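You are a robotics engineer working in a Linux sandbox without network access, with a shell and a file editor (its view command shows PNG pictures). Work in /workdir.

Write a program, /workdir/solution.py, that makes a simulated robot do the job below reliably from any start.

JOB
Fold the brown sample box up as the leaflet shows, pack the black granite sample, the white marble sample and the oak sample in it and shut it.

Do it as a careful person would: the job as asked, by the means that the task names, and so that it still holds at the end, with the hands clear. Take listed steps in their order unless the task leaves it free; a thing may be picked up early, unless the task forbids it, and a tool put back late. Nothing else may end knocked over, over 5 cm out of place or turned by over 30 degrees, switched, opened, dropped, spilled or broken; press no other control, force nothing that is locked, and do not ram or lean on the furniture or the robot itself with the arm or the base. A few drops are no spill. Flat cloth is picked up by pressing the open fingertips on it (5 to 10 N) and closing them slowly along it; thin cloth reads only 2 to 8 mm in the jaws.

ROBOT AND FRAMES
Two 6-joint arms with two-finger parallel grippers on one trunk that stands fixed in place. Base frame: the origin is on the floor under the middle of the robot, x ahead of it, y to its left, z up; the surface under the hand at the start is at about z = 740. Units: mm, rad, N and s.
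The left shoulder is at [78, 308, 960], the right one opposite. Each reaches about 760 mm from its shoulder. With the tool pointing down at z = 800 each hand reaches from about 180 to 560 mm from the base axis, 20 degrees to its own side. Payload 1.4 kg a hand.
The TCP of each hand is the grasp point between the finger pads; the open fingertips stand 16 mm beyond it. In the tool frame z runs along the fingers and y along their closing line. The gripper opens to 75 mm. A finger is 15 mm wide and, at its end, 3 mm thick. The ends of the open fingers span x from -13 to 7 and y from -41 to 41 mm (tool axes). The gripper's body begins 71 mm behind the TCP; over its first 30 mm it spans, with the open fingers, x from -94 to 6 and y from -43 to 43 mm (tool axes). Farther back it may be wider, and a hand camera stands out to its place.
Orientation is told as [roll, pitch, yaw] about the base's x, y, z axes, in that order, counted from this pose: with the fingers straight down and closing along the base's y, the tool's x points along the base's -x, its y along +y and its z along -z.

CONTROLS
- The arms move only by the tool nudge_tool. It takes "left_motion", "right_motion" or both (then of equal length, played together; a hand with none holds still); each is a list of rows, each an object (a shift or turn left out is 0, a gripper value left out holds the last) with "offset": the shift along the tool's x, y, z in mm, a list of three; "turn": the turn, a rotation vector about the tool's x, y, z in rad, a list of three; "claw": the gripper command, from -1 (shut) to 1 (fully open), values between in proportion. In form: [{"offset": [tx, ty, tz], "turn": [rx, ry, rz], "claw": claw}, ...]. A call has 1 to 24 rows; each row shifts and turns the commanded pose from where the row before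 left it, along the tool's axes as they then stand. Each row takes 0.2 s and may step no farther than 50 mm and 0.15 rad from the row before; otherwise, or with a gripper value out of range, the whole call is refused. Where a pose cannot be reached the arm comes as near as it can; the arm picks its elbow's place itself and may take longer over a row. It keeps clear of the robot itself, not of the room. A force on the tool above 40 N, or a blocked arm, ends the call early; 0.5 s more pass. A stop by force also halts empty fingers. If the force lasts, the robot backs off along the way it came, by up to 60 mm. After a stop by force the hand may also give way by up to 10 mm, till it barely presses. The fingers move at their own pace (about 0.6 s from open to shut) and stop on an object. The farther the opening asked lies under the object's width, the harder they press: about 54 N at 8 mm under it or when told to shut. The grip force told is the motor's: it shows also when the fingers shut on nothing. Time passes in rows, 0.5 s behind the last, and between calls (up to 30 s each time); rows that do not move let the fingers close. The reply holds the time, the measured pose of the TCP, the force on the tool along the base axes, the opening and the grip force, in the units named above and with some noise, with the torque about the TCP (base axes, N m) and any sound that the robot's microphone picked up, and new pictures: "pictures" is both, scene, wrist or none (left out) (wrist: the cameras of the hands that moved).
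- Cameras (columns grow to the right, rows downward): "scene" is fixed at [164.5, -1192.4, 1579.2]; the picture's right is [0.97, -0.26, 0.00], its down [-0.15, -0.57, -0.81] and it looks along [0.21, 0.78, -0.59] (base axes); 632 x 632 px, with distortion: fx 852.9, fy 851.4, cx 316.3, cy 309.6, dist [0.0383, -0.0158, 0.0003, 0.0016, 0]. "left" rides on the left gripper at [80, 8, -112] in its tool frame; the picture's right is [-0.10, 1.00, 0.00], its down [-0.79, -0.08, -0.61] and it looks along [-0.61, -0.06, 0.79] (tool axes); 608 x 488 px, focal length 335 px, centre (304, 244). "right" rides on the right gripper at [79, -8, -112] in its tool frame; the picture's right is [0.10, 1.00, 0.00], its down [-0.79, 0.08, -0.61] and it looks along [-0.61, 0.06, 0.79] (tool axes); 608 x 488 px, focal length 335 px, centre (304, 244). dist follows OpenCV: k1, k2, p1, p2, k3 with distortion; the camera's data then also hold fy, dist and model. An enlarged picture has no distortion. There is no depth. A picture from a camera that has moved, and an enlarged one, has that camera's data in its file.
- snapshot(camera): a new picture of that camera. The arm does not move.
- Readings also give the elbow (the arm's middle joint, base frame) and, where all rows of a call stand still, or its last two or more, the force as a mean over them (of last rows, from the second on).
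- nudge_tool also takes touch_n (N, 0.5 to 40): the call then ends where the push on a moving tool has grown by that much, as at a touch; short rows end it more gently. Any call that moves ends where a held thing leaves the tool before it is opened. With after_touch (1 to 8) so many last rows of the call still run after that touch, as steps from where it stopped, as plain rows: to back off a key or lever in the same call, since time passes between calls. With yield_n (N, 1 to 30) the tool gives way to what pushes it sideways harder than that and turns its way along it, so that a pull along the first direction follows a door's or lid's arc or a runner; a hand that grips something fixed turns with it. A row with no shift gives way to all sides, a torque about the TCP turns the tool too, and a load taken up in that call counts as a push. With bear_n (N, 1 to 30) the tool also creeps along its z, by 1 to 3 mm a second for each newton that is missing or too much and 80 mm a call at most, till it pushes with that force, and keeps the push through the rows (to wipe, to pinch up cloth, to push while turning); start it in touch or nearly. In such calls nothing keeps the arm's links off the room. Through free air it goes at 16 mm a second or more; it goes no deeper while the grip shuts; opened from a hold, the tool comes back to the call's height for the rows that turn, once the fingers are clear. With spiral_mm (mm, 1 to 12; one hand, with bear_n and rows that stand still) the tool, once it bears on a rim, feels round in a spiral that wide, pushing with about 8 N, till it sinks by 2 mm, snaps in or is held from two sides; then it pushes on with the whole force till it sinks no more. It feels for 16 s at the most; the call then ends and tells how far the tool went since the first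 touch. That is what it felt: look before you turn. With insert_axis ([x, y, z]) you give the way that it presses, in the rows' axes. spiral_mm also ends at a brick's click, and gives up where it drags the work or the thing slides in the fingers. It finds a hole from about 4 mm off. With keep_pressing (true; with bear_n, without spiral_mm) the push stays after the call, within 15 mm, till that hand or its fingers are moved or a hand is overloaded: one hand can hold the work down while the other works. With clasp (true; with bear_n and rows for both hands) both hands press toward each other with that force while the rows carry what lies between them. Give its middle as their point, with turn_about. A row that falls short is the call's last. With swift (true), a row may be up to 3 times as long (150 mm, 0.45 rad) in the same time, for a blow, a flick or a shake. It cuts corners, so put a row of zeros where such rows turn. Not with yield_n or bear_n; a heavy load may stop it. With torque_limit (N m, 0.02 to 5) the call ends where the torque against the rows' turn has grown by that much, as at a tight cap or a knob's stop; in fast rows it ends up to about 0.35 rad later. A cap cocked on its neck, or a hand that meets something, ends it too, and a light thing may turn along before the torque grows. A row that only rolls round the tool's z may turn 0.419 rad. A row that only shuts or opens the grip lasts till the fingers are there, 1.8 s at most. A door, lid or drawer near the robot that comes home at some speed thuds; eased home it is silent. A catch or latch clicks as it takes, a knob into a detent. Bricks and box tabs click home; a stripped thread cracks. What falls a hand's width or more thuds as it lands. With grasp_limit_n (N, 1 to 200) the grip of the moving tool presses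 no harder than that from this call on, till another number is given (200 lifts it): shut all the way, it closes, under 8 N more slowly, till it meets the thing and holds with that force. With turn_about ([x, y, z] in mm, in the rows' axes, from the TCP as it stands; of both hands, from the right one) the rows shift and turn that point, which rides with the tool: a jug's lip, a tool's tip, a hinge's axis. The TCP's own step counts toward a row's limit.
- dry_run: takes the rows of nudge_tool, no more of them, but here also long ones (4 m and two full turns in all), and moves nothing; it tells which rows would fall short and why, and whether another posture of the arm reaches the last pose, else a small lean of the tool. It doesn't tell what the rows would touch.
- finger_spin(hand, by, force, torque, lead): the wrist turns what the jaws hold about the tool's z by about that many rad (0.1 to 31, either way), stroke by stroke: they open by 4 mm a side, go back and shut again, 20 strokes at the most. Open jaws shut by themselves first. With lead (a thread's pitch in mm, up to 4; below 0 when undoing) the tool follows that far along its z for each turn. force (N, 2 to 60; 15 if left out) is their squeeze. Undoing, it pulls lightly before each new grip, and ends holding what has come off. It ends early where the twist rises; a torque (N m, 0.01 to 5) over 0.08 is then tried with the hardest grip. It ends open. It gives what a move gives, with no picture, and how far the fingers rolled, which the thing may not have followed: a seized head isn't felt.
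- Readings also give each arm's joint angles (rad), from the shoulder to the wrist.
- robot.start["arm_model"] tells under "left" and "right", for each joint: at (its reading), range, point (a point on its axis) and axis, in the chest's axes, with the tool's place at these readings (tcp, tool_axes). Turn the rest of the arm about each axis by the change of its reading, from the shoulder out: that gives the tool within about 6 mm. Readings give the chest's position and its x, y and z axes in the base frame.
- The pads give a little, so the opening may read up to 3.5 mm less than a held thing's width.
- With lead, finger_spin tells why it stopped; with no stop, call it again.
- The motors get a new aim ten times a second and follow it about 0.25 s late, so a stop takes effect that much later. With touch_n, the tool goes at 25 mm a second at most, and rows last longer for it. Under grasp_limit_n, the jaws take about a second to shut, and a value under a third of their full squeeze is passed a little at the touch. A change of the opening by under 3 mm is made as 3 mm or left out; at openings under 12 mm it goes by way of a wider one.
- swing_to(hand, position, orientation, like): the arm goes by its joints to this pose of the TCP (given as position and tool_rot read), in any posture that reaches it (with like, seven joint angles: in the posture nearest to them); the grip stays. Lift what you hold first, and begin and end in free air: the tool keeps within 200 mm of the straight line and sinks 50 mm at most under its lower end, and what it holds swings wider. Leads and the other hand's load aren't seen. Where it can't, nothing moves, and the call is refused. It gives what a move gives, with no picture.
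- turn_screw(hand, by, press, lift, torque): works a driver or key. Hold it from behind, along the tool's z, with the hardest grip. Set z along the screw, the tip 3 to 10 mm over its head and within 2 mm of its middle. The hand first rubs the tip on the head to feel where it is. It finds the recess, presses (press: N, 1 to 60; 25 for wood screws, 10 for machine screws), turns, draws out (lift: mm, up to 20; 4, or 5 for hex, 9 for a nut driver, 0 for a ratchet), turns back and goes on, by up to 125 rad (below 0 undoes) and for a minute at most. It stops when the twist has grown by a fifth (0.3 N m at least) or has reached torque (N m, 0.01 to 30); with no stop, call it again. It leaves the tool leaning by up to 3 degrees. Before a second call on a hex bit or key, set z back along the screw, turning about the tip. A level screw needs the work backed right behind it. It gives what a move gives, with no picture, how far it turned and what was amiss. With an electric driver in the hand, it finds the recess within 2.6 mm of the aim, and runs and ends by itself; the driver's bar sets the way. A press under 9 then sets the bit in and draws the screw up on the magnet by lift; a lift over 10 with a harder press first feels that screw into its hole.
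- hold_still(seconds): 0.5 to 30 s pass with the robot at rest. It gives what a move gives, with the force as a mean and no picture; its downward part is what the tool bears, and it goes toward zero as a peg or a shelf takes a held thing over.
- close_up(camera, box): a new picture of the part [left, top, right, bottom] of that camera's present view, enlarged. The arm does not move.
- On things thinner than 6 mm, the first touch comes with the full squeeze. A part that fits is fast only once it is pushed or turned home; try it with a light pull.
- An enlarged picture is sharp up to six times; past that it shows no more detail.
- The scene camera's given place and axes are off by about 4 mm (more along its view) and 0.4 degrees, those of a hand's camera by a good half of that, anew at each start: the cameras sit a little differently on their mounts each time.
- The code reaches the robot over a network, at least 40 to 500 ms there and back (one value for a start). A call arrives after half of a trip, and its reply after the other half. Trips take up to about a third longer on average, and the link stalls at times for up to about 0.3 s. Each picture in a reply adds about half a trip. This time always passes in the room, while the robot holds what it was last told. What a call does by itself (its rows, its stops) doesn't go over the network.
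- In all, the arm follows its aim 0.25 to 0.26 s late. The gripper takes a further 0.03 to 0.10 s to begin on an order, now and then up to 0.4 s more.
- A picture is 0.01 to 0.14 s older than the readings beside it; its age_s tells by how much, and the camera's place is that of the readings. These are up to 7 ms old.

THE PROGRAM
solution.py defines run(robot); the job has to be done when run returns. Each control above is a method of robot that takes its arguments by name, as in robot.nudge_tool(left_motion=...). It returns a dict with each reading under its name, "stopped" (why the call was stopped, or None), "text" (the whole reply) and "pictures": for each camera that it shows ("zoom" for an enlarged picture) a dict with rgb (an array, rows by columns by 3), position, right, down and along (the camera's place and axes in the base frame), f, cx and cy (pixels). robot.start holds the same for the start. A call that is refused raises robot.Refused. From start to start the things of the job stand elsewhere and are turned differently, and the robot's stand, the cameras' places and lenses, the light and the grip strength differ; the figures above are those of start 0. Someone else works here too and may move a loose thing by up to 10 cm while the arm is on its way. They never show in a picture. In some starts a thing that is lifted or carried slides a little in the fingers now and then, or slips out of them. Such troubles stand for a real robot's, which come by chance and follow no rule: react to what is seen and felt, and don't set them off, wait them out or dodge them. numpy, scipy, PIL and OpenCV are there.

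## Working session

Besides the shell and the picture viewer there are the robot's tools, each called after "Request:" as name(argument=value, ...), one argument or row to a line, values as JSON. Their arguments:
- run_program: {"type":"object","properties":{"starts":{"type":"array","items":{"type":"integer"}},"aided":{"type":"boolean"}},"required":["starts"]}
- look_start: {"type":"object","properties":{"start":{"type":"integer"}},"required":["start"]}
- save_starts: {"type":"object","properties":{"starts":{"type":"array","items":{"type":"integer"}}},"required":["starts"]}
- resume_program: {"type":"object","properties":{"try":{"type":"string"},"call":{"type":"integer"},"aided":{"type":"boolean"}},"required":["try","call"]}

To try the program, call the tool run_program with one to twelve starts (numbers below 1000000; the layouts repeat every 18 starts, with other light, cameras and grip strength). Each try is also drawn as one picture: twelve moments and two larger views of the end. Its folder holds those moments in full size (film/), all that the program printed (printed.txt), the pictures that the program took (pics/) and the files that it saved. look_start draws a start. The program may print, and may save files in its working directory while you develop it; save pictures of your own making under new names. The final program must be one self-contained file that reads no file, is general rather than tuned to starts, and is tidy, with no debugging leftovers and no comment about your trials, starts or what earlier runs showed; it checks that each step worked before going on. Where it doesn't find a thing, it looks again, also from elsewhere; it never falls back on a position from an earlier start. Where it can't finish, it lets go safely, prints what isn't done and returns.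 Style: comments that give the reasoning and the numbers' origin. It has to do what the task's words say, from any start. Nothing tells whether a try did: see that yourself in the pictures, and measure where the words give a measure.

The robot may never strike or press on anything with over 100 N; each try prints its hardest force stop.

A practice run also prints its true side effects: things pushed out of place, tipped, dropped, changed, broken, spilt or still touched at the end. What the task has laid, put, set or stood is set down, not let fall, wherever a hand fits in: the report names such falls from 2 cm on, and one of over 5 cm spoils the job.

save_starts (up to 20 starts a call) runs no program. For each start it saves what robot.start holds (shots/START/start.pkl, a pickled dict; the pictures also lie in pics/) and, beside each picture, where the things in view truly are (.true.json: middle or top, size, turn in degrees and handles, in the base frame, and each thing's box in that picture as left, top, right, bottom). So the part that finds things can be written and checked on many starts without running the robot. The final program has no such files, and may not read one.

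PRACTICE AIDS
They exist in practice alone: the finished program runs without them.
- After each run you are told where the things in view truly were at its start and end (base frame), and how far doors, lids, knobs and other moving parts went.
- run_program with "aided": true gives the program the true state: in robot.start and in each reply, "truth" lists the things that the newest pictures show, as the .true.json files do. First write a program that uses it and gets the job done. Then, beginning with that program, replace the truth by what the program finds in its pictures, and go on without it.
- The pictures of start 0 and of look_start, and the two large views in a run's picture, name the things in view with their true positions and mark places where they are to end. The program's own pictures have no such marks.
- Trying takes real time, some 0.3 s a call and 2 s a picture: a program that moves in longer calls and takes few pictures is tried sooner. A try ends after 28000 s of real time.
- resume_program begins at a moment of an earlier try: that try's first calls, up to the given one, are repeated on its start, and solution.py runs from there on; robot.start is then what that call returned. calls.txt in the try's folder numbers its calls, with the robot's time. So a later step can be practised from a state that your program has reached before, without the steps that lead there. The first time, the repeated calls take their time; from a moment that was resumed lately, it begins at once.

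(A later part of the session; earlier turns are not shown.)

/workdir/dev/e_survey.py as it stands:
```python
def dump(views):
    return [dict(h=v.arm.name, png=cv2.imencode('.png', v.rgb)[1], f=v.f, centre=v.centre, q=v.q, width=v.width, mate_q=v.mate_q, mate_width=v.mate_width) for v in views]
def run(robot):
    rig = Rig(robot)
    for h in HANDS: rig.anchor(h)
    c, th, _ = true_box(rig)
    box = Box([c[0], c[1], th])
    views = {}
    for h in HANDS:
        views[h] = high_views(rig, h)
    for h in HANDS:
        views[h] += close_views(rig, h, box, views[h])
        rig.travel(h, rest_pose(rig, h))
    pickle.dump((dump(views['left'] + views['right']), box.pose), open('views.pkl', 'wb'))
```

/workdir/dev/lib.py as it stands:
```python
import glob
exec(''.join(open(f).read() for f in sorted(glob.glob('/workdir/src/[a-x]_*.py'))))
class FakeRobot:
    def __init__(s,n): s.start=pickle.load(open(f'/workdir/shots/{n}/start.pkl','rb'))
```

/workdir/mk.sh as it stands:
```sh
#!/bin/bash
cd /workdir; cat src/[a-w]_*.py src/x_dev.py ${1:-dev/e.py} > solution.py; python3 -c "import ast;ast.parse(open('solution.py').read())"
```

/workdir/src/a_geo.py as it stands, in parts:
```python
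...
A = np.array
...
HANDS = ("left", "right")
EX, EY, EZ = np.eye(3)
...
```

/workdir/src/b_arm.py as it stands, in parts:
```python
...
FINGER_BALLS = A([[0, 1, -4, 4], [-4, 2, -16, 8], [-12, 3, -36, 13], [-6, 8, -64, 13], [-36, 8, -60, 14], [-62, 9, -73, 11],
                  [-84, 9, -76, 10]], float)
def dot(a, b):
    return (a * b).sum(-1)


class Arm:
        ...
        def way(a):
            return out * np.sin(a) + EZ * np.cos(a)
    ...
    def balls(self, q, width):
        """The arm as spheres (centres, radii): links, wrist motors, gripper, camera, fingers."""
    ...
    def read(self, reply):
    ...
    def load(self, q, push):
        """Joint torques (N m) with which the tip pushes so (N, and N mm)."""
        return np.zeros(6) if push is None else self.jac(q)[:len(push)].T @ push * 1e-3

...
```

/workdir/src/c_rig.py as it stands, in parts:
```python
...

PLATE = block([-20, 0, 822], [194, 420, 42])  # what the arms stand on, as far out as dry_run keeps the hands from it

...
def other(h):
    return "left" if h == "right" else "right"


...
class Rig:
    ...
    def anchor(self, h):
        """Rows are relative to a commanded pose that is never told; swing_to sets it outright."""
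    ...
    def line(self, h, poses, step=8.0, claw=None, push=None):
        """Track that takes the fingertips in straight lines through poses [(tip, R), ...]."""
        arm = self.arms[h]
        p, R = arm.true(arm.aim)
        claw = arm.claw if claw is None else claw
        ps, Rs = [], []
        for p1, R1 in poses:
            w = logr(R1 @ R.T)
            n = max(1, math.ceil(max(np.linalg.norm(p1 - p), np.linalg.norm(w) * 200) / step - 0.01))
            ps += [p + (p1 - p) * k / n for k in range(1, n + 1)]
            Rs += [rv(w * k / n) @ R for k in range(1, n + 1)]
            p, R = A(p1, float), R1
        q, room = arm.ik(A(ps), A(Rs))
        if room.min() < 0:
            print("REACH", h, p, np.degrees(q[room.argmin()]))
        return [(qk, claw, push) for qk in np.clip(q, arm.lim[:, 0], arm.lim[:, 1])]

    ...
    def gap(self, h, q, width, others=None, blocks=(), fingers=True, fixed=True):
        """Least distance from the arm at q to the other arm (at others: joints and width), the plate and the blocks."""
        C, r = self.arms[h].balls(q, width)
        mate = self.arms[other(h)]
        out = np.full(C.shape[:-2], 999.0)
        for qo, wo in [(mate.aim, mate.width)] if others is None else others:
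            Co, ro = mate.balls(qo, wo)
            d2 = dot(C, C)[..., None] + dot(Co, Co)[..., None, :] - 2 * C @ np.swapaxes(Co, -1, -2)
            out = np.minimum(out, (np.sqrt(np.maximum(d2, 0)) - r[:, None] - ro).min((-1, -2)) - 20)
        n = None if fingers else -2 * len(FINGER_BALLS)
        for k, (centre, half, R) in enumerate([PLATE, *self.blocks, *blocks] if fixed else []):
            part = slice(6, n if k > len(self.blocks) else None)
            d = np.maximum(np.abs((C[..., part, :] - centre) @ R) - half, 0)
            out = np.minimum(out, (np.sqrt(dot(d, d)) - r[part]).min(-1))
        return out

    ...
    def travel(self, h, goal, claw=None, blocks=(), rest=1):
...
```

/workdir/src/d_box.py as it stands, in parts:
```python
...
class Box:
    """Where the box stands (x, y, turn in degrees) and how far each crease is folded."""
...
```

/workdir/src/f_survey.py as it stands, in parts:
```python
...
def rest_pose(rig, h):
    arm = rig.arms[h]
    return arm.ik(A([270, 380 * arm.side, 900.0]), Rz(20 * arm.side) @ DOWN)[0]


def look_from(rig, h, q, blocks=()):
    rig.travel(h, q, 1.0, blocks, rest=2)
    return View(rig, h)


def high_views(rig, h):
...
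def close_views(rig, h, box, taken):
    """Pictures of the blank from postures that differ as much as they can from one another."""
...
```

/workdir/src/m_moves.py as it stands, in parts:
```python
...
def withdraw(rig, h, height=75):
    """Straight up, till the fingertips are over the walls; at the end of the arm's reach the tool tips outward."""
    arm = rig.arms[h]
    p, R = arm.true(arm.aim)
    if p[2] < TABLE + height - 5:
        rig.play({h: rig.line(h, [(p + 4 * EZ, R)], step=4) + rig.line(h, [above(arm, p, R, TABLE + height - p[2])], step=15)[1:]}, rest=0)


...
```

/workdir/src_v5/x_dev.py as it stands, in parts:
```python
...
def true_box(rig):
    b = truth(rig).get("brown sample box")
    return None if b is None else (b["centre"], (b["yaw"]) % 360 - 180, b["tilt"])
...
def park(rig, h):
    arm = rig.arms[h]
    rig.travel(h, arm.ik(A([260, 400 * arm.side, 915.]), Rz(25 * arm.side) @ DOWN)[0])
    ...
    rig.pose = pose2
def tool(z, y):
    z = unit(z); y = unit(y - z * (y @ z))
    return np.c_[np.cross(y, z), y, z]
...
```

Request:
run_program(
  starts=[32],
  aided=true,
)

```text
start 32: the program ran to its end; ended at 389 s after 906 calls; force stops 0; side effects: none; picture: runs/066_start32/film.png
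truly, at the start (base frame, mm): brown sample box middle [505.0, -66.0, 741.0], turned 168.0 degrees; black granite sample middle [432.0, 176.0, 762.0], turned -80.0 degrees; brown sample box inside top [505.0, -68.0, 743.0], turned 168.0 degrees; white marble sample middle [516.0, 187.0, 762.0], turned -87.0 degrees; oak sample middle [601.0, 198.0, 762.0], turned -81.0 degrees; brown sample box right back ear middle [371.0, -145.0, 741.0], turned to 0.0 degrees (shut 90.0, open 0.0); brown sample box right side middle [392.0, -42.0, 741.0], turned to 0.0 degrees (shut 90.0, open 0.0); brown sample box right lid wing middle [359.0, -248.0, 741.0], turned to 0.0 degrees (shut 90.0, open 0.0); brown sample box back wall middle [483.0, -169.0, 741.0], turned to -0.0 degrees (shut 90.0, open 0.0); brown sample box right front ear middle [415.0, 63.0, 741.0], turned to -0.0 degrees (shut 90.0, open 0.0); brown sample box lid middle [463.0, -267.0, 741.0], turned to 0.0 degrees (shut 90.0, open 0.0); brown sample box front wall middle [527.0, 37.0, 741.0], turned to -0.0 degrees (shut 90.0, open 0.0); brown sample box lid flap middle [443.0, -360.0, 741.0], turned to 0.0 degrees (shut 90.0, open 0.0); brown sample box wall top middle [532.0, 63.0, 741.0], turned to -0.0 degrees (shut 90.0, open 0.0); brown sample box left back ear middle [596.0, -192.0, 741.0], turned to 0.0 degrees (shut 90.0, open 0.0); brown sample box inner wall middle [538.0, 89.0, 741.0], turned to 0.0 degrees (shut 90.0, open 0.0)
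truly, at the end (base frame, mm): brown sample box middle [505.0, -66.0, 741.0], turned 168.0 degrees; black granite sample middle [432.0, 176.0, 762.0], turned -80.0 degrees; brown sample box inside top [505.0, -68.0, 743.0], turned 168.0 degrees; white marble sample middle [516.0, 187.0, 762.0], turned -87.0 degrees; oak sample middle [601.0, 198.0, 762.0], turned -81.0 degrees; brown sample box right lid wing middle [359.0, -248.0, 741.0], turned to 0.0 degrees (shut 90.0, open 0.0); brown sample box lid flap middle [443.0, -360.0, 741.0], turned to 0.0 degrees (shut 90.0, open 0.0); brown sample box lid middle [463.0, -267.0, 741.0], turned to 0.0 degrees (shut 90.0, open 0.0); brown sample box right back ear middle [371.0, -145.0, 741.0], turned to 0.0 degrees (shut 90.0, open 0.0); brown sample box back wall middle [483.0, -169.0, 741.0], turned to -0.0 degrees (shut 90.0, open 0.0); brown sample box left lid wing middle [565.0, -292.0, 741.0], turned to 0.0 degrees (shut 90.0, open 0.0); sample board middle [516.0, 187.0, 746.0], turned -83.0 degrees; green plug middle [553.0, 554.0, 758.0], turned -173.0 degrees; brown sample box right front ear middle [415.0, 63.0, 741.0], turned to -0.0 degrees (shut 90.0, open 0.0); brown sample box right side middle [392.0, -42.0, 741.0], turned to 0.0 degrees (shut 90.0, open 0.0); brown sample box left back ear middle [596.0, -192.0, 741.0], turned to 0.0 degrees (shut 90.0, open 0.0)
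truly, parts that move: brown sample box right back ear turns from 90 (shut) to 0 (open) degrees: 0 at the start, 0 to 0 on the way, 0 at the end; brown sample box right side turns from 90 (shut) to 0 (open) degrees: 0 at the start, 0 to 0 on the way, 0 at the end; brown sample box right lid wing turns from 90 (shut) to 0 (open) degrees: 0 at the start, 0 to 0 on the way, 0 at the end; brown sample box back wall turns from 90 (shut) to 0 (open) degrees: -0 at the start, -0 to -0 on the way, -0 at the end; brown sample box right front ear turns from 90 (shut) to 0 (open) degrees: -0 at the start, -0 to -0 on the way, -0 at the end; brown sample box lid turns from 90 (shut) to 0 (open) degrees: 0 at the start, 0 to 0 on the way, 0 at the end; brown sample box front wall turns from 90 (shut) to 0 (open) degrees: -0 at the start, -0 to -0 on the way, -0 at the end; brown sample box lid flap turns from 90 (shut) to 0 (open) degrees: 0 at the start, 0 to 0 on the way, 0 at the end
900 left hand would fall short: row 20, 21, 22, 23 (row 20: the arm would meet the robot's body; short by 14.0 mm and 0.052 rad; no clear posture reaches the last pose from here; it does with the tool turned by [0.367, 0.349, -0.122] rad about the base axes)
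```

```bash
cd /workdir && cat > dev/g4.py <<'E'
exec(open('/workdir/dev/lib.py').read())
from collections import Counter
data=pickle.load(open('/workdir/runs/066_start32/guard.pkl','rb'))
rig=Rig(FakeRobot(32))
names=['up']*6+['fore']*7+['w0','w1','w2']+['g']*3+['rail']*9+['cam']*4+['fin']*14
def parse(t):
    m=re.findall(r'\(row (\d+): ([^;)]*)',t)
    return min((int(a),b) for a,b in m) if m else (None,'ok')
if __name__=='__main__':
    print(Counter((len(w),parse(t)[1]) for w,t in data))
    for why in ('body','itself'):
        G=[]
        for w,t in data[:450]:
            k,r=parse(t); h=list(w)[0]
            if why in r and k>4: G.append((rig.gap(h,w[h][k],75,()),h,w[h][k]))
        if not G: continue
        G.sort(key=lambda g:-g[0]); print(why,len(G),np.percentile([g[0] for g in G],[0,10,50,75,90,100]))
        for g,h,q in G[:24:2]:
            C,r=rig.arms[h].balls(q,75); k=13+(C[13:,0]-r[13:]).argmin(); print(round(float(g)),h[0],np.degrees(q).round(),names[k],C[k].round())
    G=[]
    for w,t in data[450:]:
        k,r=parse(t)
        if 'other' in r:
            C,r=rig.arms['left'].balls(w['left'][k],75); Co,ro=rig.arms['right'].balls(w['right'][k],75); d=np.linalg.norm(C[:,None]-Co,axis=2)-r[:,None]-ro
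            i,j=np.unravel_index(d.argmin(),d.shape); G.append((round(d.min()-20),k,names[i],names[j]))
    G.sort(reverse=True); print(len(G),np.percentile([g[0] for g in G],[0,10,50,75,90,100]),G[:25])
E
python3 dev/g4.py
```

```text
Counter({(2, 'ok'): 347, (1, "the arm would meet the robot's body"): 253, (1, 'ok'): 197, (2, 'the arm would meet the other arm'): 103})
body 253 [-28.7 -14.   -8.5  -5.9  -2.   83.3]
83 l [-21. -49. 144.  76.  62.  73.] g [ 139.  329. 1099.]
50 l [  7. -16. 140.  49.  91.   2.] cam [132. 294. 988.]
49 l [ 35. -27. 135.  69. 108.   3.] cam [  95.  295. 1048.]
43 l [-13. -17. 139.  50.  90.  -4.] cam [127. 333. 993.]
40 r [-54. -33. 153.  62.  60.  80.] g [ 129. -393. 1037.]
36 l [-21. -40. 144.  65.  88.  52.] cam [ 134.  223. 1028.]
24 l [ 53. -42. 150.  59. 113. -44.] g [ 128.  212. 1063.]
14 r [-50.  14. 129.  48.  84.  16.] cam [ 168. -380.  963.]
11 r [-55.   5. 148.  19.  83.  34.] fin [ 160. -447.  832.]
9 r [-51. -12. 150.  26.  85.  33.] g [ 184. -452. 1005.]
6 l [ 31.   5. 153.  23. 112.  19.] cam [112. 254. 888.]
2 l [-54.   6. 140.  39.  67.  78.] fin [163. 446. 864.]
103 [-46.  -32.8 -21.  -15.  -10.    5. ] [(5, 13, 'w2', 'fore'), (-3, 10, 'fore', 'fin'), (-4, 14, 'w2', 'fore'), (-6, 11, 'fore', 'w2'), (-7, 12, 'w0', 'fin'), (-8, 14, 'w2', 'w1'), (-8, 14, 'fore', 'fin'), (-8, 13, 'fore', 'fin'), (-9, 14, 'rail', 'w0'), (-9, 13, 'w2', 'fin'), (-10, 15, 'fin', 'fore'), (-10, 13, 'fin', 'w2'), (-11, 18, 'fin', 'cam'), (-11, 13, 'fin', 'w2'), (-11, 10, 'fore', 'fin'), (-12, 14, 'w2', 'fore'), (-12, 14, 'rail', 'w2'), (-13, 19, 'fin', 'fore'), (-13, 18, 'w2', 'fore'), (-13, 14, 'w2', 'fin'), (-13, 12, 'w2', 'w2'), (-14, 17, 'w2', 'fore'), (-14, 15, 'fin', 'w1'), (-14, 13, 'rail', 'w2'), (-14, 13, 'fin', 'w2')]
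```

```bash
cd /workdir && cat > /tmp/t.py <<'E'
__name__='x'
exec(open('/workdir/dev/g4.py').read())
def own(h,q):
    arm=rig.arms[h]; C,r=arm.balls(q,75)
    up=(np.linalg.norm(C[16:,None]-C[:6],axis=2)-r[16:,None]-r[:6]).min()
    B=arm.base+A([[0,0,0],[0,0,-40],[0,0,-80]])
    base=(np.linalg.norm(C[13:,None]-B,axis=2)-r[13:,None]).min()
    return up,base
bad=[];ok=[]
for w,t in data[:450]:
    k,r=parse(t); h=list(w)[0]
    if k and k>4 and rig.gap(h,w[h][k],75,())>0: bad.append(own(h,w[h][k])+(rig.gap(h,w[h][k],75,()),))
    if k is None or k>4: ok+=[own(h,q) for q in w[h][3:k]]
print(A(bad).round().tolist()); print(np.percentile(ok,[0,1,5],axis=0))
E
python3 /tmp/t.py
```

```text
[[9.0, 62.0, 3.0], [50.0, 74.0, 41.0], [12.0, 60.0, 50.0], [78.0, 104.0, 9.0], [46.0, 68.0, 36.0], [14.0, 63.0, 43.0], [55.0, 66.0, 40.0], [70.0, 126.0, 12.0], [12.0, 71.0, 6.0], [71.0, 52.0, 6.0], [39.0, 67.0, 23.0], [38.0, 61.0, 26.0], [14.0, 63.0, 44.0], [99.0, 118.0, 11.0], [16.0, 59.0, 49.0], [100.0, 115.0, 10.0], [33.0, 61.0, 83.0], [55.0, 62.0, 1.0], [28.0, 64.0, 36.0], [-0.0, 77.0, 49.0], [29.0, 62.0, 64.0], [134.0, 163.0, 2.0], [58.0, 116.0, 14.0], [49.0, 76.0, 24.0], [10.0, 65.0, 1.0]]
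[[ 3.8 48.4]
 [27.1 73.1]
 [48.8 91.2]]
```

```bash
cd /workdir && python3 - <<'E'
p='src/c_rig.py'; s=open(p).read()
s=s.replace("[194, 420, 42]","[194, 450, 42]")
s=s.replace('''        n = None if fingers else -2 * len(FINGER_BALLS)
''','''        n = None if fingers else -2 * len(FINGER_BALLS)
        if fixed:
            shoulder = np.maximum(np.abs(C[..., 13:, :] - self.arms[h].base + 35 * EZ) - 45 * EZ, 0)
            out = np.minimum(out, (np.sqrt(dot(shoulder, shoulder)) - r[13:]).min(-1) - 75)
''')
open(p,'w').write(s)
p='src/f_survey.py'; s=open(p).read()
s=s.replace('''def look_from(rig, h, q, blocks=()):
    rig.travel(h, q, 1.0, blocks, rest=2)
''','''def park(rig, h, blocks):
    withdraw(rig, h)
    rig.travel(h, rest_pose(rig, h), blocks=blocks, rest=0)


def move_to(rig, h, q, claw, blocks, rest=1):
    """Take an arm to a posture; the other arm makes room first if it is in the way."""
    withdraw(rig, h)
    if rig.gap(h, np.linspace(rig.arms[h].aim, q, 9)[2:], 75, fixed=False).min() < 15:
        if np.abs(rig.arms[other(h)].aim - rest_pose(rig, other(h))).max() > 0.1:
            park(rig, other(h), blocks)
    rig.travel(h, q, claw, blocks, rest)


def look_from(rig, h, q, blocks=()):
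    move_to(rig, h, q, 1.0, blocks, rest=2)
''')
open(p,'w').write(s)
p='src/c_rig.py'; s=open(p).read()
s=s.replace('''        claw = arm.claw if claw is None else claw
        track, q = [], arm.aim
''','''        claw = arm.claw if claw is None else claw
        if not arm.synced:
            self.anchor(h)
        track, q = [], arm.aim
''')
open(p,'w').write(s)
import re
p='src/x_dev.py'; s=open(p).read()
s=re.sub(r'def park.*?def tool','def tool',s,flags=re.S)
open(p,'w').write(s)
E
cat > dev/e.py <<'E'
def dump(views):
    return [dict(h=v.arm.name, png=cv2.imencode('.png', v.rgb)[1], f=v.f, centre=v.centre, q=v.q, width=v.width, mate_q=v.mate_q, mate_width=v.mate_width) for v in views]
def run(robot):
    rig = Rig(robot)
    c, th, _ = true_box(rig)
    box = Box([c[0], c[1], th])
    views = {}
    for h in HANDS[::-1]:
        views[h] = high_views(rig, h)
    for h in HANDS:
        views[h] += close_views(rig, h, box, views[h])
        rig.travel(h, rest_pose(rig, h))
    pickle.dump((dump(views['left'] + views['right']), box.pose), open('views.pkl', 'wb'))
E
cp dev/e.py dev/e_survey.py; ./mk.sh
```

```text
(no output)
```

Request:
run_program(
  starts=[18,23,26,27,21],
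  aided=true,
)

```text
start 18: the program ran to its end; ended at 126 s after 54 calls; force stops 0; side effects: none; picture: runs/067_start18/film.png
truly, at the start (base frame, mm): brown sample box middle [433.0, -248.0, 741.0], turned 149.0 degrees; black granite sample middle [403.0, 73.0, 762.0], turned -69.0 degrees; brown sample box inside top [432.0, -249.0, 743.0], turned 149.0 degrees; white marble sample middle [484.0, 100.0, 762.0], turned -76.0 degrees; oak sample middle [564.0, 126.0, 762.0], turned -70.0 degrees; brown sample box right side middle [334.0, -189.0, 741.0], turned to 0.0 degrees (shut 90.0, open 0.0); brown sample box right front ear middle [389.0, -97.0, 741.0], turned to -0.0 degrees (shut 90.0, open 0.0); brown sample box right back ear middle [281.0, -279.0, 741.0], turned to 0.0 degrees (shut 90.0, open 0.0); brown sample box front wall middle [487.0, -157.0, 741.0], turned to -0.0 degrees (shut 90.0, open 0.0); brown sample box wall top middle [501.0, -134.0, 741.0], turned to -0.0 degrees (shut 90.0, open 0.0); brown sample box back wall middle [379.0, -338.0, 741.0], turned to -0.0 degrees (shut 90.0, open 0.0); brown sample box inner wall middle [514.0, -111.0, 741.0], turned to -0.0 degrees (shut 90.0, open 0.0); brown sample box left side middle [532.0, -307.0, 741.0], turned to 0.0 degrees (shut 90.0, open 0.0); brown sample box right lid wing middle [236.0, -373.0, 741.0], turned to 0.0 degrees (shut 90.0, open 0.0); brown sample box left front ear middle [587.0, -214.0, 741.0], turned to -0.0 degrees (shut 90.0, open 0.0); brown sample box lid middle [328.0, -424.0, 741.0], turned to -0.0 degrees (shut 90.0, open 0.0)
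truly, at the end (base frame, mm): brown sample box middle [433.0, -248.0, 741.0], turned 149.0 degrees; black granite sample middle [403.0, 73.0, 762.0], turned -69.0 degrees; brown sample box inside top [432.0, -249.0, 743.0], turned 149.0 degrees; white marble sample middle [484.0, 100.0, 762.0], turned -76.0 degrees; oak sample middle [564.0, 126.0, 762.0], turned -70.0 degrees; brown sample box right lid wing middle [236.0, -373.0, 741.0], turned to 0.0 degrees (shut 90.0, open 0.0); brown sample box lid middle [328.0, -424.0, 741.0], turned to -0.0 degrees (shut 90.0, open 0.0); brown sample box right back ear middle [281.0, -279.0, 741.0], turned to 0.0 degrees (shut 90.0, open 0.0); brown sample box back wall middle [379.0, -338.0, 741.0], turned to -0.0 degrees (shut 90.0, open 0.0); brown sample box lid flap middle [279.0, -506.0, 741.0], turned to 0.0 degrees (shut 90.0, open 0.0); brown sample box left lid wing middle [417.0, -481.0, 741.0], turned to 0.0 degrees (shut 90.0, open 0.0); brown sample box right side middle [334.0, -189.0, 741.0], turned to 0.0 degrees (shut 90.0, open 0.0); brown sample box left back ear middle [478.0, -397.0, 741.0], turned to 0.0 degrees (shut 90.0, open 0.0); brown sample box left side middle [532.0, -307.0, 741.0], turned to 0.0 degrees (shut 90.0, open 0.0); brown sample box right front ear middle [389.0, -97.0, 741.0], turned to -0.0 degrees (shut 90.0, open 0.0); brown sample box front wall middle [487.0, -157.0, 741.0], turned to -0.0 degrees (shut 90.0, open 0.0)
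truly, parts that move: brown sample box right side turns from 90 (shut) to 0 (open) degrees: 0 at the start, 0 to 0 on the way, 0 at the end; brown sample box right front ear turns from 90 (shut) to 0 (open) degrees: -0 at the start, -0 to -0 on the way, -0 at the end; brown sample box right back ear turns from 90 (shut) to 0 (open) degrees: 0 at the start, 0 to 0 on the way, 0 at the end; brown sample box front wall turns from 90 (shut) to 0 (open) degrees: -0 at the start, -0 to -0 on the way, -0 at the end; brown sample box wall top turns from 90 (shut) to 0 (open) degrees: -0 at the start, -0 to -0 on the way, -0 at the end; brown sample box back wall turns from 90 (shut) to 0 (open) degrees: -0 at the start, -0 to -0 on the way, -0 at the end; brown sample box inner wall turns from 90 (shut) to 0 (open) degrees: -0 at the start, -0 to -0 on the way, -0 at the end; brown sample box left side turns from 90 (shut) to 0 (open) degrees: 0 at the start, 0 to 0 on the way, 0 at the end

start 23: the program ran to its end; ended at 97 s after 49 calls; force stops 0; side effects: none; picture: runs/067_start23/film.png
truly, at the start (base frame, mm): brown sample box middle [288.0, -103.0, 741.0], turned 143.0 degrees; black granite sample middle [411.0, 111.0, 762.0], turned -65.0 degrees; brown sample box inside top [287.0, -104.0, 743.0], turned 143.0 degrees; white marble sample middle [490.0, 143.0, 762.0], turned -72.0 degrees; oak sample middle [569.0, 175.0, 762.0], turned -66.0 degrees; brown sample box left side middle [380.0, -172.0, 741.0], turned to 0.0 degrees (shut 90.0, open 0.0); brown sample box front wall middle [351.0, -19.0, 741.0], turned to -0.0 degrees (shut 90.0, open 0.0); brown sample box back wall middle [225.0, -187.0, 741.0], turned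 to -0.0 degrees (shut 90.0, open 0.0); brown sample box wall top middle [368.0, 3.0, 741.0], turned to -0.0 degrees (shut 90.0, open 0.0); brown sample box right side middle [196.0, -34.0, 741.0], turned to 0.0 degrees (shut 90.0, open 0.0); brown sample box left front ear middle [445.0, -86.0, 741.0], turned to -0.0 degrees (shut 90.0, open 0.0); brown sample box left back ear middle [317.0, -256.0, 741.0], turned to 0.0 degrees (shut 90.0, open 0.0); brown sample box inner wall middle [383.0, 24.0, 741.0], turned to 0.0 degrees (shut 90.0, open 0.0); brown sample box right front ear middle [261.0, 52.0, 741.0], turned to -0.0 degrees (shut 90.0, open 0.0); brown sample box lid middle [165.0, -267.0, 741.0], turned to -0.0 degrees (shut 90.0, open 0.0); brown sample box left lid wing middle [247.0, -333.0, 741.0], turned to 0.0 degrees (shut 90.0, open 0.0)
truly, at the end (base frame, mm): brown sample box middle [288.0, -103.0, 741.0], turned 143.0 degrees; brown sample box inside top [287.0, -104.0, 743.0], turned 143.0 degrees; oak sample middle [569.0, 175.0, 762.0], turned -66.0 degrees; brown sample box left lid wing middle [247.0, -333.0, 741.0], turned to 0.0 degrees (shut 90.0, open 0.0); brown sample box left back ear middle [317.0, -256.0, 741.0], turned to 0.0 degrees (shut 90.0, open 0.0); brown sample box lid middle [165.0, -267.0, 741.0], turned to -0.0 degrees (shut 90.0, open 0.0); brown sample box lid flap middle [107.0, -343.0, 741.0], turned to 0.0 degrees (shut 90.0, open 0.0); green plug middle [449.0, 498.0, 758.0], turned -180.0 degrees; brown sample box back wall middle [225.0, -187.0, 741.0], turned to -0.0 degrees (shut 90.0, open 0.0); brown sample box left side middle [380.0, -172.0, 741.0], turned to 0.0 degrees (shut 90.0, open 0.0); blue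 plug middle [491.0, 533.0, 758.0], turned 172.0 degrees; brown sample box right back ear middle [133.0, -117.0, 741.0], turned to 0.0 degrees (shut 90.0, open 0.0); box leaflet middle [590.0, -240.0, 873.0], turned -86.0 degrees; sample board middle [490.0, 143.0, 746.0], turned -68.0 degrees; brown sample box right front ear middle [261.0, 52.0, 741.0], turned to -0.0 degrees (shut 90.0, open 0.0); brown sample box left front ear middle [445.0, -86.0, 741.0], turned to -0.0 degrees (shut 90.0, open 0.0)
truly, parts that move: brown sample box left side turns from 90 (shut) to 0 (open) degrees: 0 at the start, 0 to 0 on the way, 0 at the end; brown sample box front wall turns from 90 (shut) to 0 (open) degrees: -0 at the start, -0 to -0 on the way, -0 at the end; brown sample box back wall turns from 90 (shut) to 0 (open) degrees: -0 at the start, -0 to -0 on the way, -0 at the end; brown sample box wall top turns from 90 (shut) to 0 (open) degrees: -0 at the start, -0 to -0 on the way, -0 at the end; brown sample box right side turns from 90 (shut) to 0 (open) degrees: 0 at the start, 0 to 0 on the way, 0 at the end; brown sample box left front ear turns from 90 (shut) to 0 (open) degrees: -0 at the start, -0 to -0 on the way, -0 at the end; brown sample box left back ear turns from 90 (shut) to 0 (open) degrees: 0 at the start, 0 to 0 on the way, 0 at the end; brown sample box inner wall turns from 90 (shut) to 0 (open) degrees: 0 at the start, 0 to 0 on the way, 0 at the end

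start 26: the program ran to its end; ended at 110 s after 51 calls; force stops 0; side effects: none; picture: runs/067_start26/film.png
truly, at the start (base frame, mm): brown sample box middle [303.0, -208.0, 741.0], turned 146.0 degrees; black granite sample middle [267.0, 84.0, 762.0], turned -86.0 degrees; brown sample box inside top [302.0, -209.0, 743.0], turned 146.0 degrees; white marble sample middle [352.0, 86.0, 762.0], turned -93.0 degrees; oak sample middle [437.0, 88.0, 762.0], turned -87.0 degrees; sample board middle [352.0, 86.0, 746.0], turned -89.0 degrees; brown sample box left side middle [399.0, -272.0, 741.0], turned to 0.0 degrees (shut 90.0, open 0.0); brown sample box left back ear middle [340.0, -359.0, 741.0], turned to 0.0 degrees (shut 90.0, open 0.0); brown sample box back wall middle [245.0, -295.0, 741.0], turned to -0.0 degrees (shut 90.0, open 0.0); brown sample box left front ear middle [459.0, -183.0, 741.0], turned to -0.0 degrees (shut 90.0, open 0.0); brown sample box right front ear middle [268.0, -55.0, 741.0], turned to -0.0 degrees (shut 90.0, open 0.0); brown sample box front wall middle [362.0, -120.0, 741.0], turned to -0.0 degrees (shut 90.0, open 0.0); brown sample box inner wall middle [392.0, -76.0, 741.0], turned to 0.0 degrees (shut 90.0, open 0.0); box leaflet middle [593.0, -263.0, 873.0], turned -107.0 degrees; brown sample box wall top middle [377.0, -98.0, 741.0], turned to -0.0 degrees (shut 90.0, open 0.0); brown sample box right side middle [208.0, -144.0, 741.0], turned to 0.0 degrees (shut 90.0, open 0.0)
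truly, at the end (base frame, mm): brown sample box middle [303.0, -208.0, 741.0], turned 146.0 degrees; black granite sample middle [267.0, 84.0, 762.0], turned -86.0 degrees; brown sample box inside top [302.0, -209.0, 743.0], turned 146.0 degrees; white marble sample middle [352.0, 86.0, 762.0], turned -93.0 degrees; oak sample middle [437.0, 88.0, 762.0], turned -87.0 degrees; brown sample box left lid wing middle [275.0, -439.0, 741.0], turned to 0.0 degrees (shut 90.0, open 0.0); brown sample box left back ear middle [340.0, -359.0, 741.0], turned to 0.0 degrees (shut 90.0, open 0.0); brown sample box lid middle [189.0, -378.0, 741.0], turned to 0.0 degrees (shut 90.0, open 0.0); brown sample box back wall middle [245.0, -295.0, 741.0], turned to -0.0 degrees (shut 90.0, open 0.0); brown sample box lid flap middle [136.0, -458.0, 741.0], turned to 0.0 degrees (shut 90.0, open 0.0); brown sample box left side middle [399.0, -272.0, 741.0], turned to 0.0 degrees (shut 90.0, open 0.0); brown sample box right lid wing middle [100.0, -322.0, 741.0], turned to 0.0 degrees (shut 90.0, open 0.0); brown sample box right back ear middle [150.0, -231.0, 741.0], turned to 0.0 degrees (shut 90.0, open 0.0); brown sample box right side middle [208.0, -144.0, 741.0], turned to 0.0 degrees (shut 90.0, open 0.0); brown sample box left front ear middle [459.0, -183.0, 741.0], turned to -0.0 degrees (shut 90.0, open 0.0); brown sample box front wall middle [362.0, -120.0, 741.0], turned to -0.0 degrees (shut 90.0, open 0.0)
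truly, parts that move: brown sample box left side turns from 90 (shut) to 0 (open) degrees: 0 at the start, 0 to 0 on the way, 0 at the end; brown sample box left back ear turns from 90 (shut) to 0 (open) degrees: 0 at the start, 0 to 0 on the way, 0 at the end; brown sample box back wall turns from 90 (shut) to 0 (open) degrees: -0 at the start, -0 to -0 on the way, -0 at the end; brown sample box left front ear turns from 90 (shut) to 0 (open) degrees: -0 at the start, -0 to -0 on the way, -0 at the end; brown sample box right front ear turns from 90 (shut) to 0 (open) degrees: -0 at the start, -0 to -0 on the way, -0 at the end; brown sample box front wall turns from 90 (shut) to 0 (open) degrees: -0 at the start, -0 to -0 on the way, -0 at the end; brown sample box inner wall turns from 90 (shut) to 0 (open) degrees: 0 at the start, 0 to 0 on the way, 0 at the end; brown sample box wall top turns from 90 (shut) to 0 (open) degrees: -0 at the start, -0 to -0 on the way, -0 at the end

start 27: the program crashed; ended at 42 s after 25 calls; force stops 0; side effects: none; picture: runs/067_start27/film.png
truly, at the start (base frame, mm): brown sample box middle [299.0, -128.0, 741.0], turned 169.0 degrees; black granite sample middle [312.0, 155.0, 762.0], turned -100.0 degrees; brown sample box inside top [298.0, -130.0, 743.0], turned 169.0 degrees; white marble sample middle [395.0, 136.0, 762.0], turned -107.0 degrees; oak sample middle [478.0, 117.0, 762.0], turned -101.0 degrees; sample board middle [395.0, 136.0, 746.0], turned -103.0 degrees; brown sample box left side middle [412.0, -149.0, 741.0], turned to 0.0 degrees (shut 90.0, open 0.0); brown sample box left back ear middle [392.0, -252.0, 741.0], turned to 0.0 degrees (shut 90.0, open 0.0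); brown sample box back wall middle [279.0, -231.0, 741.0], turned to -0.0 degrees (shut 90.0, open 0.0); brown sample box left front ear middle [431.0, -44.0, 741.0], turned to -0.0 degrees (shut 90.0, open 0.0); brown sample box front wall middle [318.0, -24.0, 741.0], turned to -0.0 degrees (shut 90.0, open 0.0); brown sample box inner wall middle [328.0, 28.0, 741.0], turned to 0.0 degrees (shut 90.0, open 0.0); brown sample box left lid wing middle [363.0, -352.0, 741.0], turned to 0.0 degrees (shut 90.0, open 0.0); brown sample box lid middle [261.0, -330.0, 741.0], turned to 0.0 degrees (shut 90.0, open 0.0); brown sample box wall top middle [323.0, 2.0, 741.0], turned to -0.0 degrees (shut 90.0, open 0.0); box leaflet middle [621.0, -235.0, 873.0], turned -109.0 degrees
truly, at the end (base frame, mm): brown sample box middle [299.0, -128.0, 741.0], turned 169.0 degrees; black granite sample middle [312.0, 155.0, 762.0], turned -100.0 degrees; brown sample box inside top [298.0, -130.0, 743.0], turned 169.0 degrees; white marble sample middle [395.0, 136.0, 762.0], turned -107.0 degrees; brown sample box right side middle [185.0, -107.0, 741.0], turned to 0.0 degrees (shut 90.0, open 0.0); brown sample box right back ear middle [166.0, -210.0, 741.0], turned to 0.0 degrees (shut 90.0, open 0.0); brown sample box back wall middle [279.0, -231.0, 741.0], turned to -0.0 degrees (shut 90.0, open 0.0); brown sample box lid middle [261.0, -330.0, 741.0], turned to 0.0 degrees (shut 90.0, open 0.0); brown sample box lid flap middle [243.0, -423.0, 741.0], turned to 0.0 degrees (shut 90.0, open 0.0); brown sample box right front ear middle [205.0, -1.0, 741.0], turned to -0.0 degrees (shut 90.0, open 0.0); brown sample box front wall middle [318.0, -24.0, 741.0], turned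 to -0.0 degrees (shut 90.0, open 0.0); brown sample box right lid wing middle [157.0, -313.0, 741.0], turned to 0.0 degrees (shut 90.0, open 0.0); brown sample box left lid wing middle [363.0, -352.0, 741.0], turned to 0.0 degrees (shut 90.0, open 0.0); brown sample box wall top middle [323.0, 2.0, 741.0], turned to -0.0 degrees (shut 90.0, open 0.0); brown sample box left side middle [412.0, -149.0, 741.0], turned to 0.0 degrees (shut 90.0, open 0.0); brown sample box left back ear middle [392.0, -252.0, 741.0], turned to 0.0 degrees (shut 90.0, open 0.0)
truly, parts that move: brown sample box left side turns from 90 (shut) to 0 (open) degrees: 0 at the start, 0 to 0 on the way, 0 at the end; brown sample box left back ear turns from 90 (shut) to 0 (open) degrees: 0 at the start, 0 to 0 on the way, 0 at the end; brown sample box back wall turns from 90 (shut) to 0 (open) degrees: -0 at the start, -0 to -0 on the way, -0 at the end; brown sample box left front ear turns from 90 (shut) to 0 (open) degrees: -0 at the start, -0 to -0 on the way, -0 at the end; brown sample box front wall turns from 90 (shut) to 0 (open) degrees: -0 at the start, -0 to -0 on the way, -0 at the end; brown sample box inner wall turns from 90 (shut) to 0 (open) degrees: 0 at the start, 0 to 0 on the way, 0 at the end; brown sample box left lid wing turns from 90 (shut) to 0 (open) degrees: 0 at the start, 0 to 0 on the way, 0 at the end; brown sample box lid turns from 90 (shut) to 0 (open) degrees: 0 at the start, 0 to 0 on the way, 0 at the end
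TEXT 25 ["left hand out of reach, approached as far as the arm can: row 13 (row 13: the arm would meet the robot's body; short by 5.0 mm and 0.087 rad)"]
Traceback (most recent call last):
  File "solution.py", line 1392, in run
    views[h] += close_views(rig, h, box, views[h])
                ~~~~~~~~~~~^^^^^^^^^^^^^^^^^^^^^^^
  File "solution.py", line 763, in close_views
    views.append(look_from(rig, h, q[np.argsort(apart)[len(q) * 9 // 10]], beyond))
                 ~~~~~~~~~^^^^^^^^^^^^^^^^^^^^^^^^^^^^^^^^^^^^^^^^^^^^^^^^^^^^^^^^
  File "solution.py", line 742, in look_from
    move_to(rig, h, q, 1.0, blocks, rest=2)
    ~~~~~~~^^^^^^^^^^^^^^^^^^^^^^^^^^^^^^^^
  File "solution.py", line 738, in move_to
    rig.travel(h, q, claw, blocks, rest)
    ~~~~~~~~~~^^^^^^^^^^^^^^^^^^^^^^^^^^
  File "solution.py", line 420, in travel
    return self.play({h: track}, rest=rest)
           ~~~~~~~~~^^^^^^^^^^^^^^^^^^^^^^^
  File "solution.py", line 338, in play
    raise Failed("the move was cut short")
<run_path>.Failed: the move was cut short

start 21: the program ran to its end; ended at 139 s after 55 calls; force stops 0; side effects: none; picture: runs/067_start21/film.png
truly, at the start (base frame, mm): brown sample box middle [347.0, 3.0, 741.0], turned 169.0 degrees; black granite sample middle [553.0, 326.0, 762.0], turned 106.0 degrees; brown sample box inside top [347.0, 1.0, 743.0], turned 169.0 degrees; white marble sample middle [470.0, 307.0, 762.0], turned 99.0 degrees; oak sample middle [388.0, 287.0, 762.0], turned 105.0 degrees; brown sample box right side middle [234.0, 25.0, 741.0], turned to 0.0 degrees (shut 90.0, open 0.0); brown sample box right back ear middle [215.0, -78.0, 741.0], turned to 0.0 degrees (shut 90.0, open 0.0); brown sample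 box back wall middle [327.0, -100.0, 741.0], turned to -0.0 degrees (shut 90.0, open 0.0); brown sample box right front ear middle [255.0, 130.0, 741.0], turned to -0.0 degrees (shut 90.0, open 0.0); brown sample box front wall middle [367.0, 107.0, 741.0], turned to -0.0 degrees (shut 90.0, open 0.0); brown sample box right lid wing middle [205.0, -182.0, 741.0], turned to 0.0 degrees (shut 90.0, open 0.0); brown sample box lid middle [308.0, -198.0, 741.0], turned to 0.0 degrees (shut 90.0, open 0.0); brown sample box wall top middle [372.0, 133.0, 741.0], turned to -0.0 degrees (shut 90.0, open 0.0); brown sample box left side middle [460.0, -19.0, 741.0], turned to 0.0 degrees (shut 90.0, open 0.0); brown sample box inner wall middle [377.0, 159.0, 741.0], turned to 0.0 degrees (shut 90.0, open 0.0); brown sample box left back ear middle [440.0, -121.0, 741.0], turned to 0.0 degrees (shut 90.0, open 0.0)
truly, at the end (base frame, mm): brown sample box middle [347.0, 3.0, 741.0], turned 169.0 degrees; black granite sample middle [553.0, 326.0, 762.0], turned 106.0 degrees; brown sample box inside top [347.0, 1.0, 743.0], turned 169.0 degrees; white marble sample middle [470.0, 307.0, 762.0], turned 99.0 degrees; oak sample middle [388.0, 287.0, 762.0], turned 105.0 degrees; brown sample box lid flap middle [290.0, -292.0, 741.0], turned to 0.0 degrees (shut 90.0, open 0.0); brown sample box lid middle [308.0, -198.0, 741.0], turned to 0.0 degrees (shut 90.0, open 0.0); sample board middle [470.0, 307.0, 746.0], turned 103.0 degrees; brown sample box right lid wing middle [205.0, -182.0, 741.0], turned to 0.0 degrees (shut 90.0, open 0.0); brown sample box left lid wing middle [411.0, -221.0, 741.0], turned to 0.0 degrees (shut 90.0, open 0.0); brown sample box inner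 wall middle [377.0, 159.0, 741.0], turned to 0.0 degrees (shut 90.0, open 0.0); brown sample box right front ear middle [255.0, 130.0, 741.0], turned to -0.0 degrees (shut 90.0, open 0.0); green plug middle [398.0, 624.0, 758.0], turned -172.0 degrees; brown sample box wall top middle [372.0, 133.0, 741.0], turned to -0.0 degrees (shut 90.0, open 0.0); brown sample box front wall middle [367.0, 107.0, 741.0], turned to -0.0 degrees (shut 90.0, open 0.0); brown sample box back wall middle [327.0, -100.0, 741.0], turned to -0.0 degrees (shut 90.0, open 0.0)
truly, parts that move: brown sample box right side turns from 90 (shut) to 0 (open) degrees: 0 at the start, 0 to 0 on the way, 0 at the end; brown sample box right back ear turns from 90 (shut) to 0 (open) degrees: 0 at the start, 0 to 0 on the way, 0 at the end; brown sample box back wall turns from 90 (shut) to 0 (open) degrees: -0 at the start, -0 to -0 on the way, -0 at the end; brown sample box right front ear turns from 90 (shut) to 0 (open) degrees: -0 at the start, -0 to -0 on the way, -0 at the end; brown sample box front wall turns from 90 (shut) to 0 (open) degrees: -0 at the start, -0 to -0 on the way, -0 at the end; brown sample box right lid wing turns from 90 (shut) to 0 (open) degrees: 0 at the start, 0 to 0 on the way, 0 at the end; brown sample box lid turns from 90 (shut) to 0 (open) degrees: 0 at the start, 0 to 0 on the way, 0 at the end; brown sample box wall top turns from 90 (shut) to 0 (open) degrees: -0 at the start, -0 to -0 on the way, -0 at the end
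```

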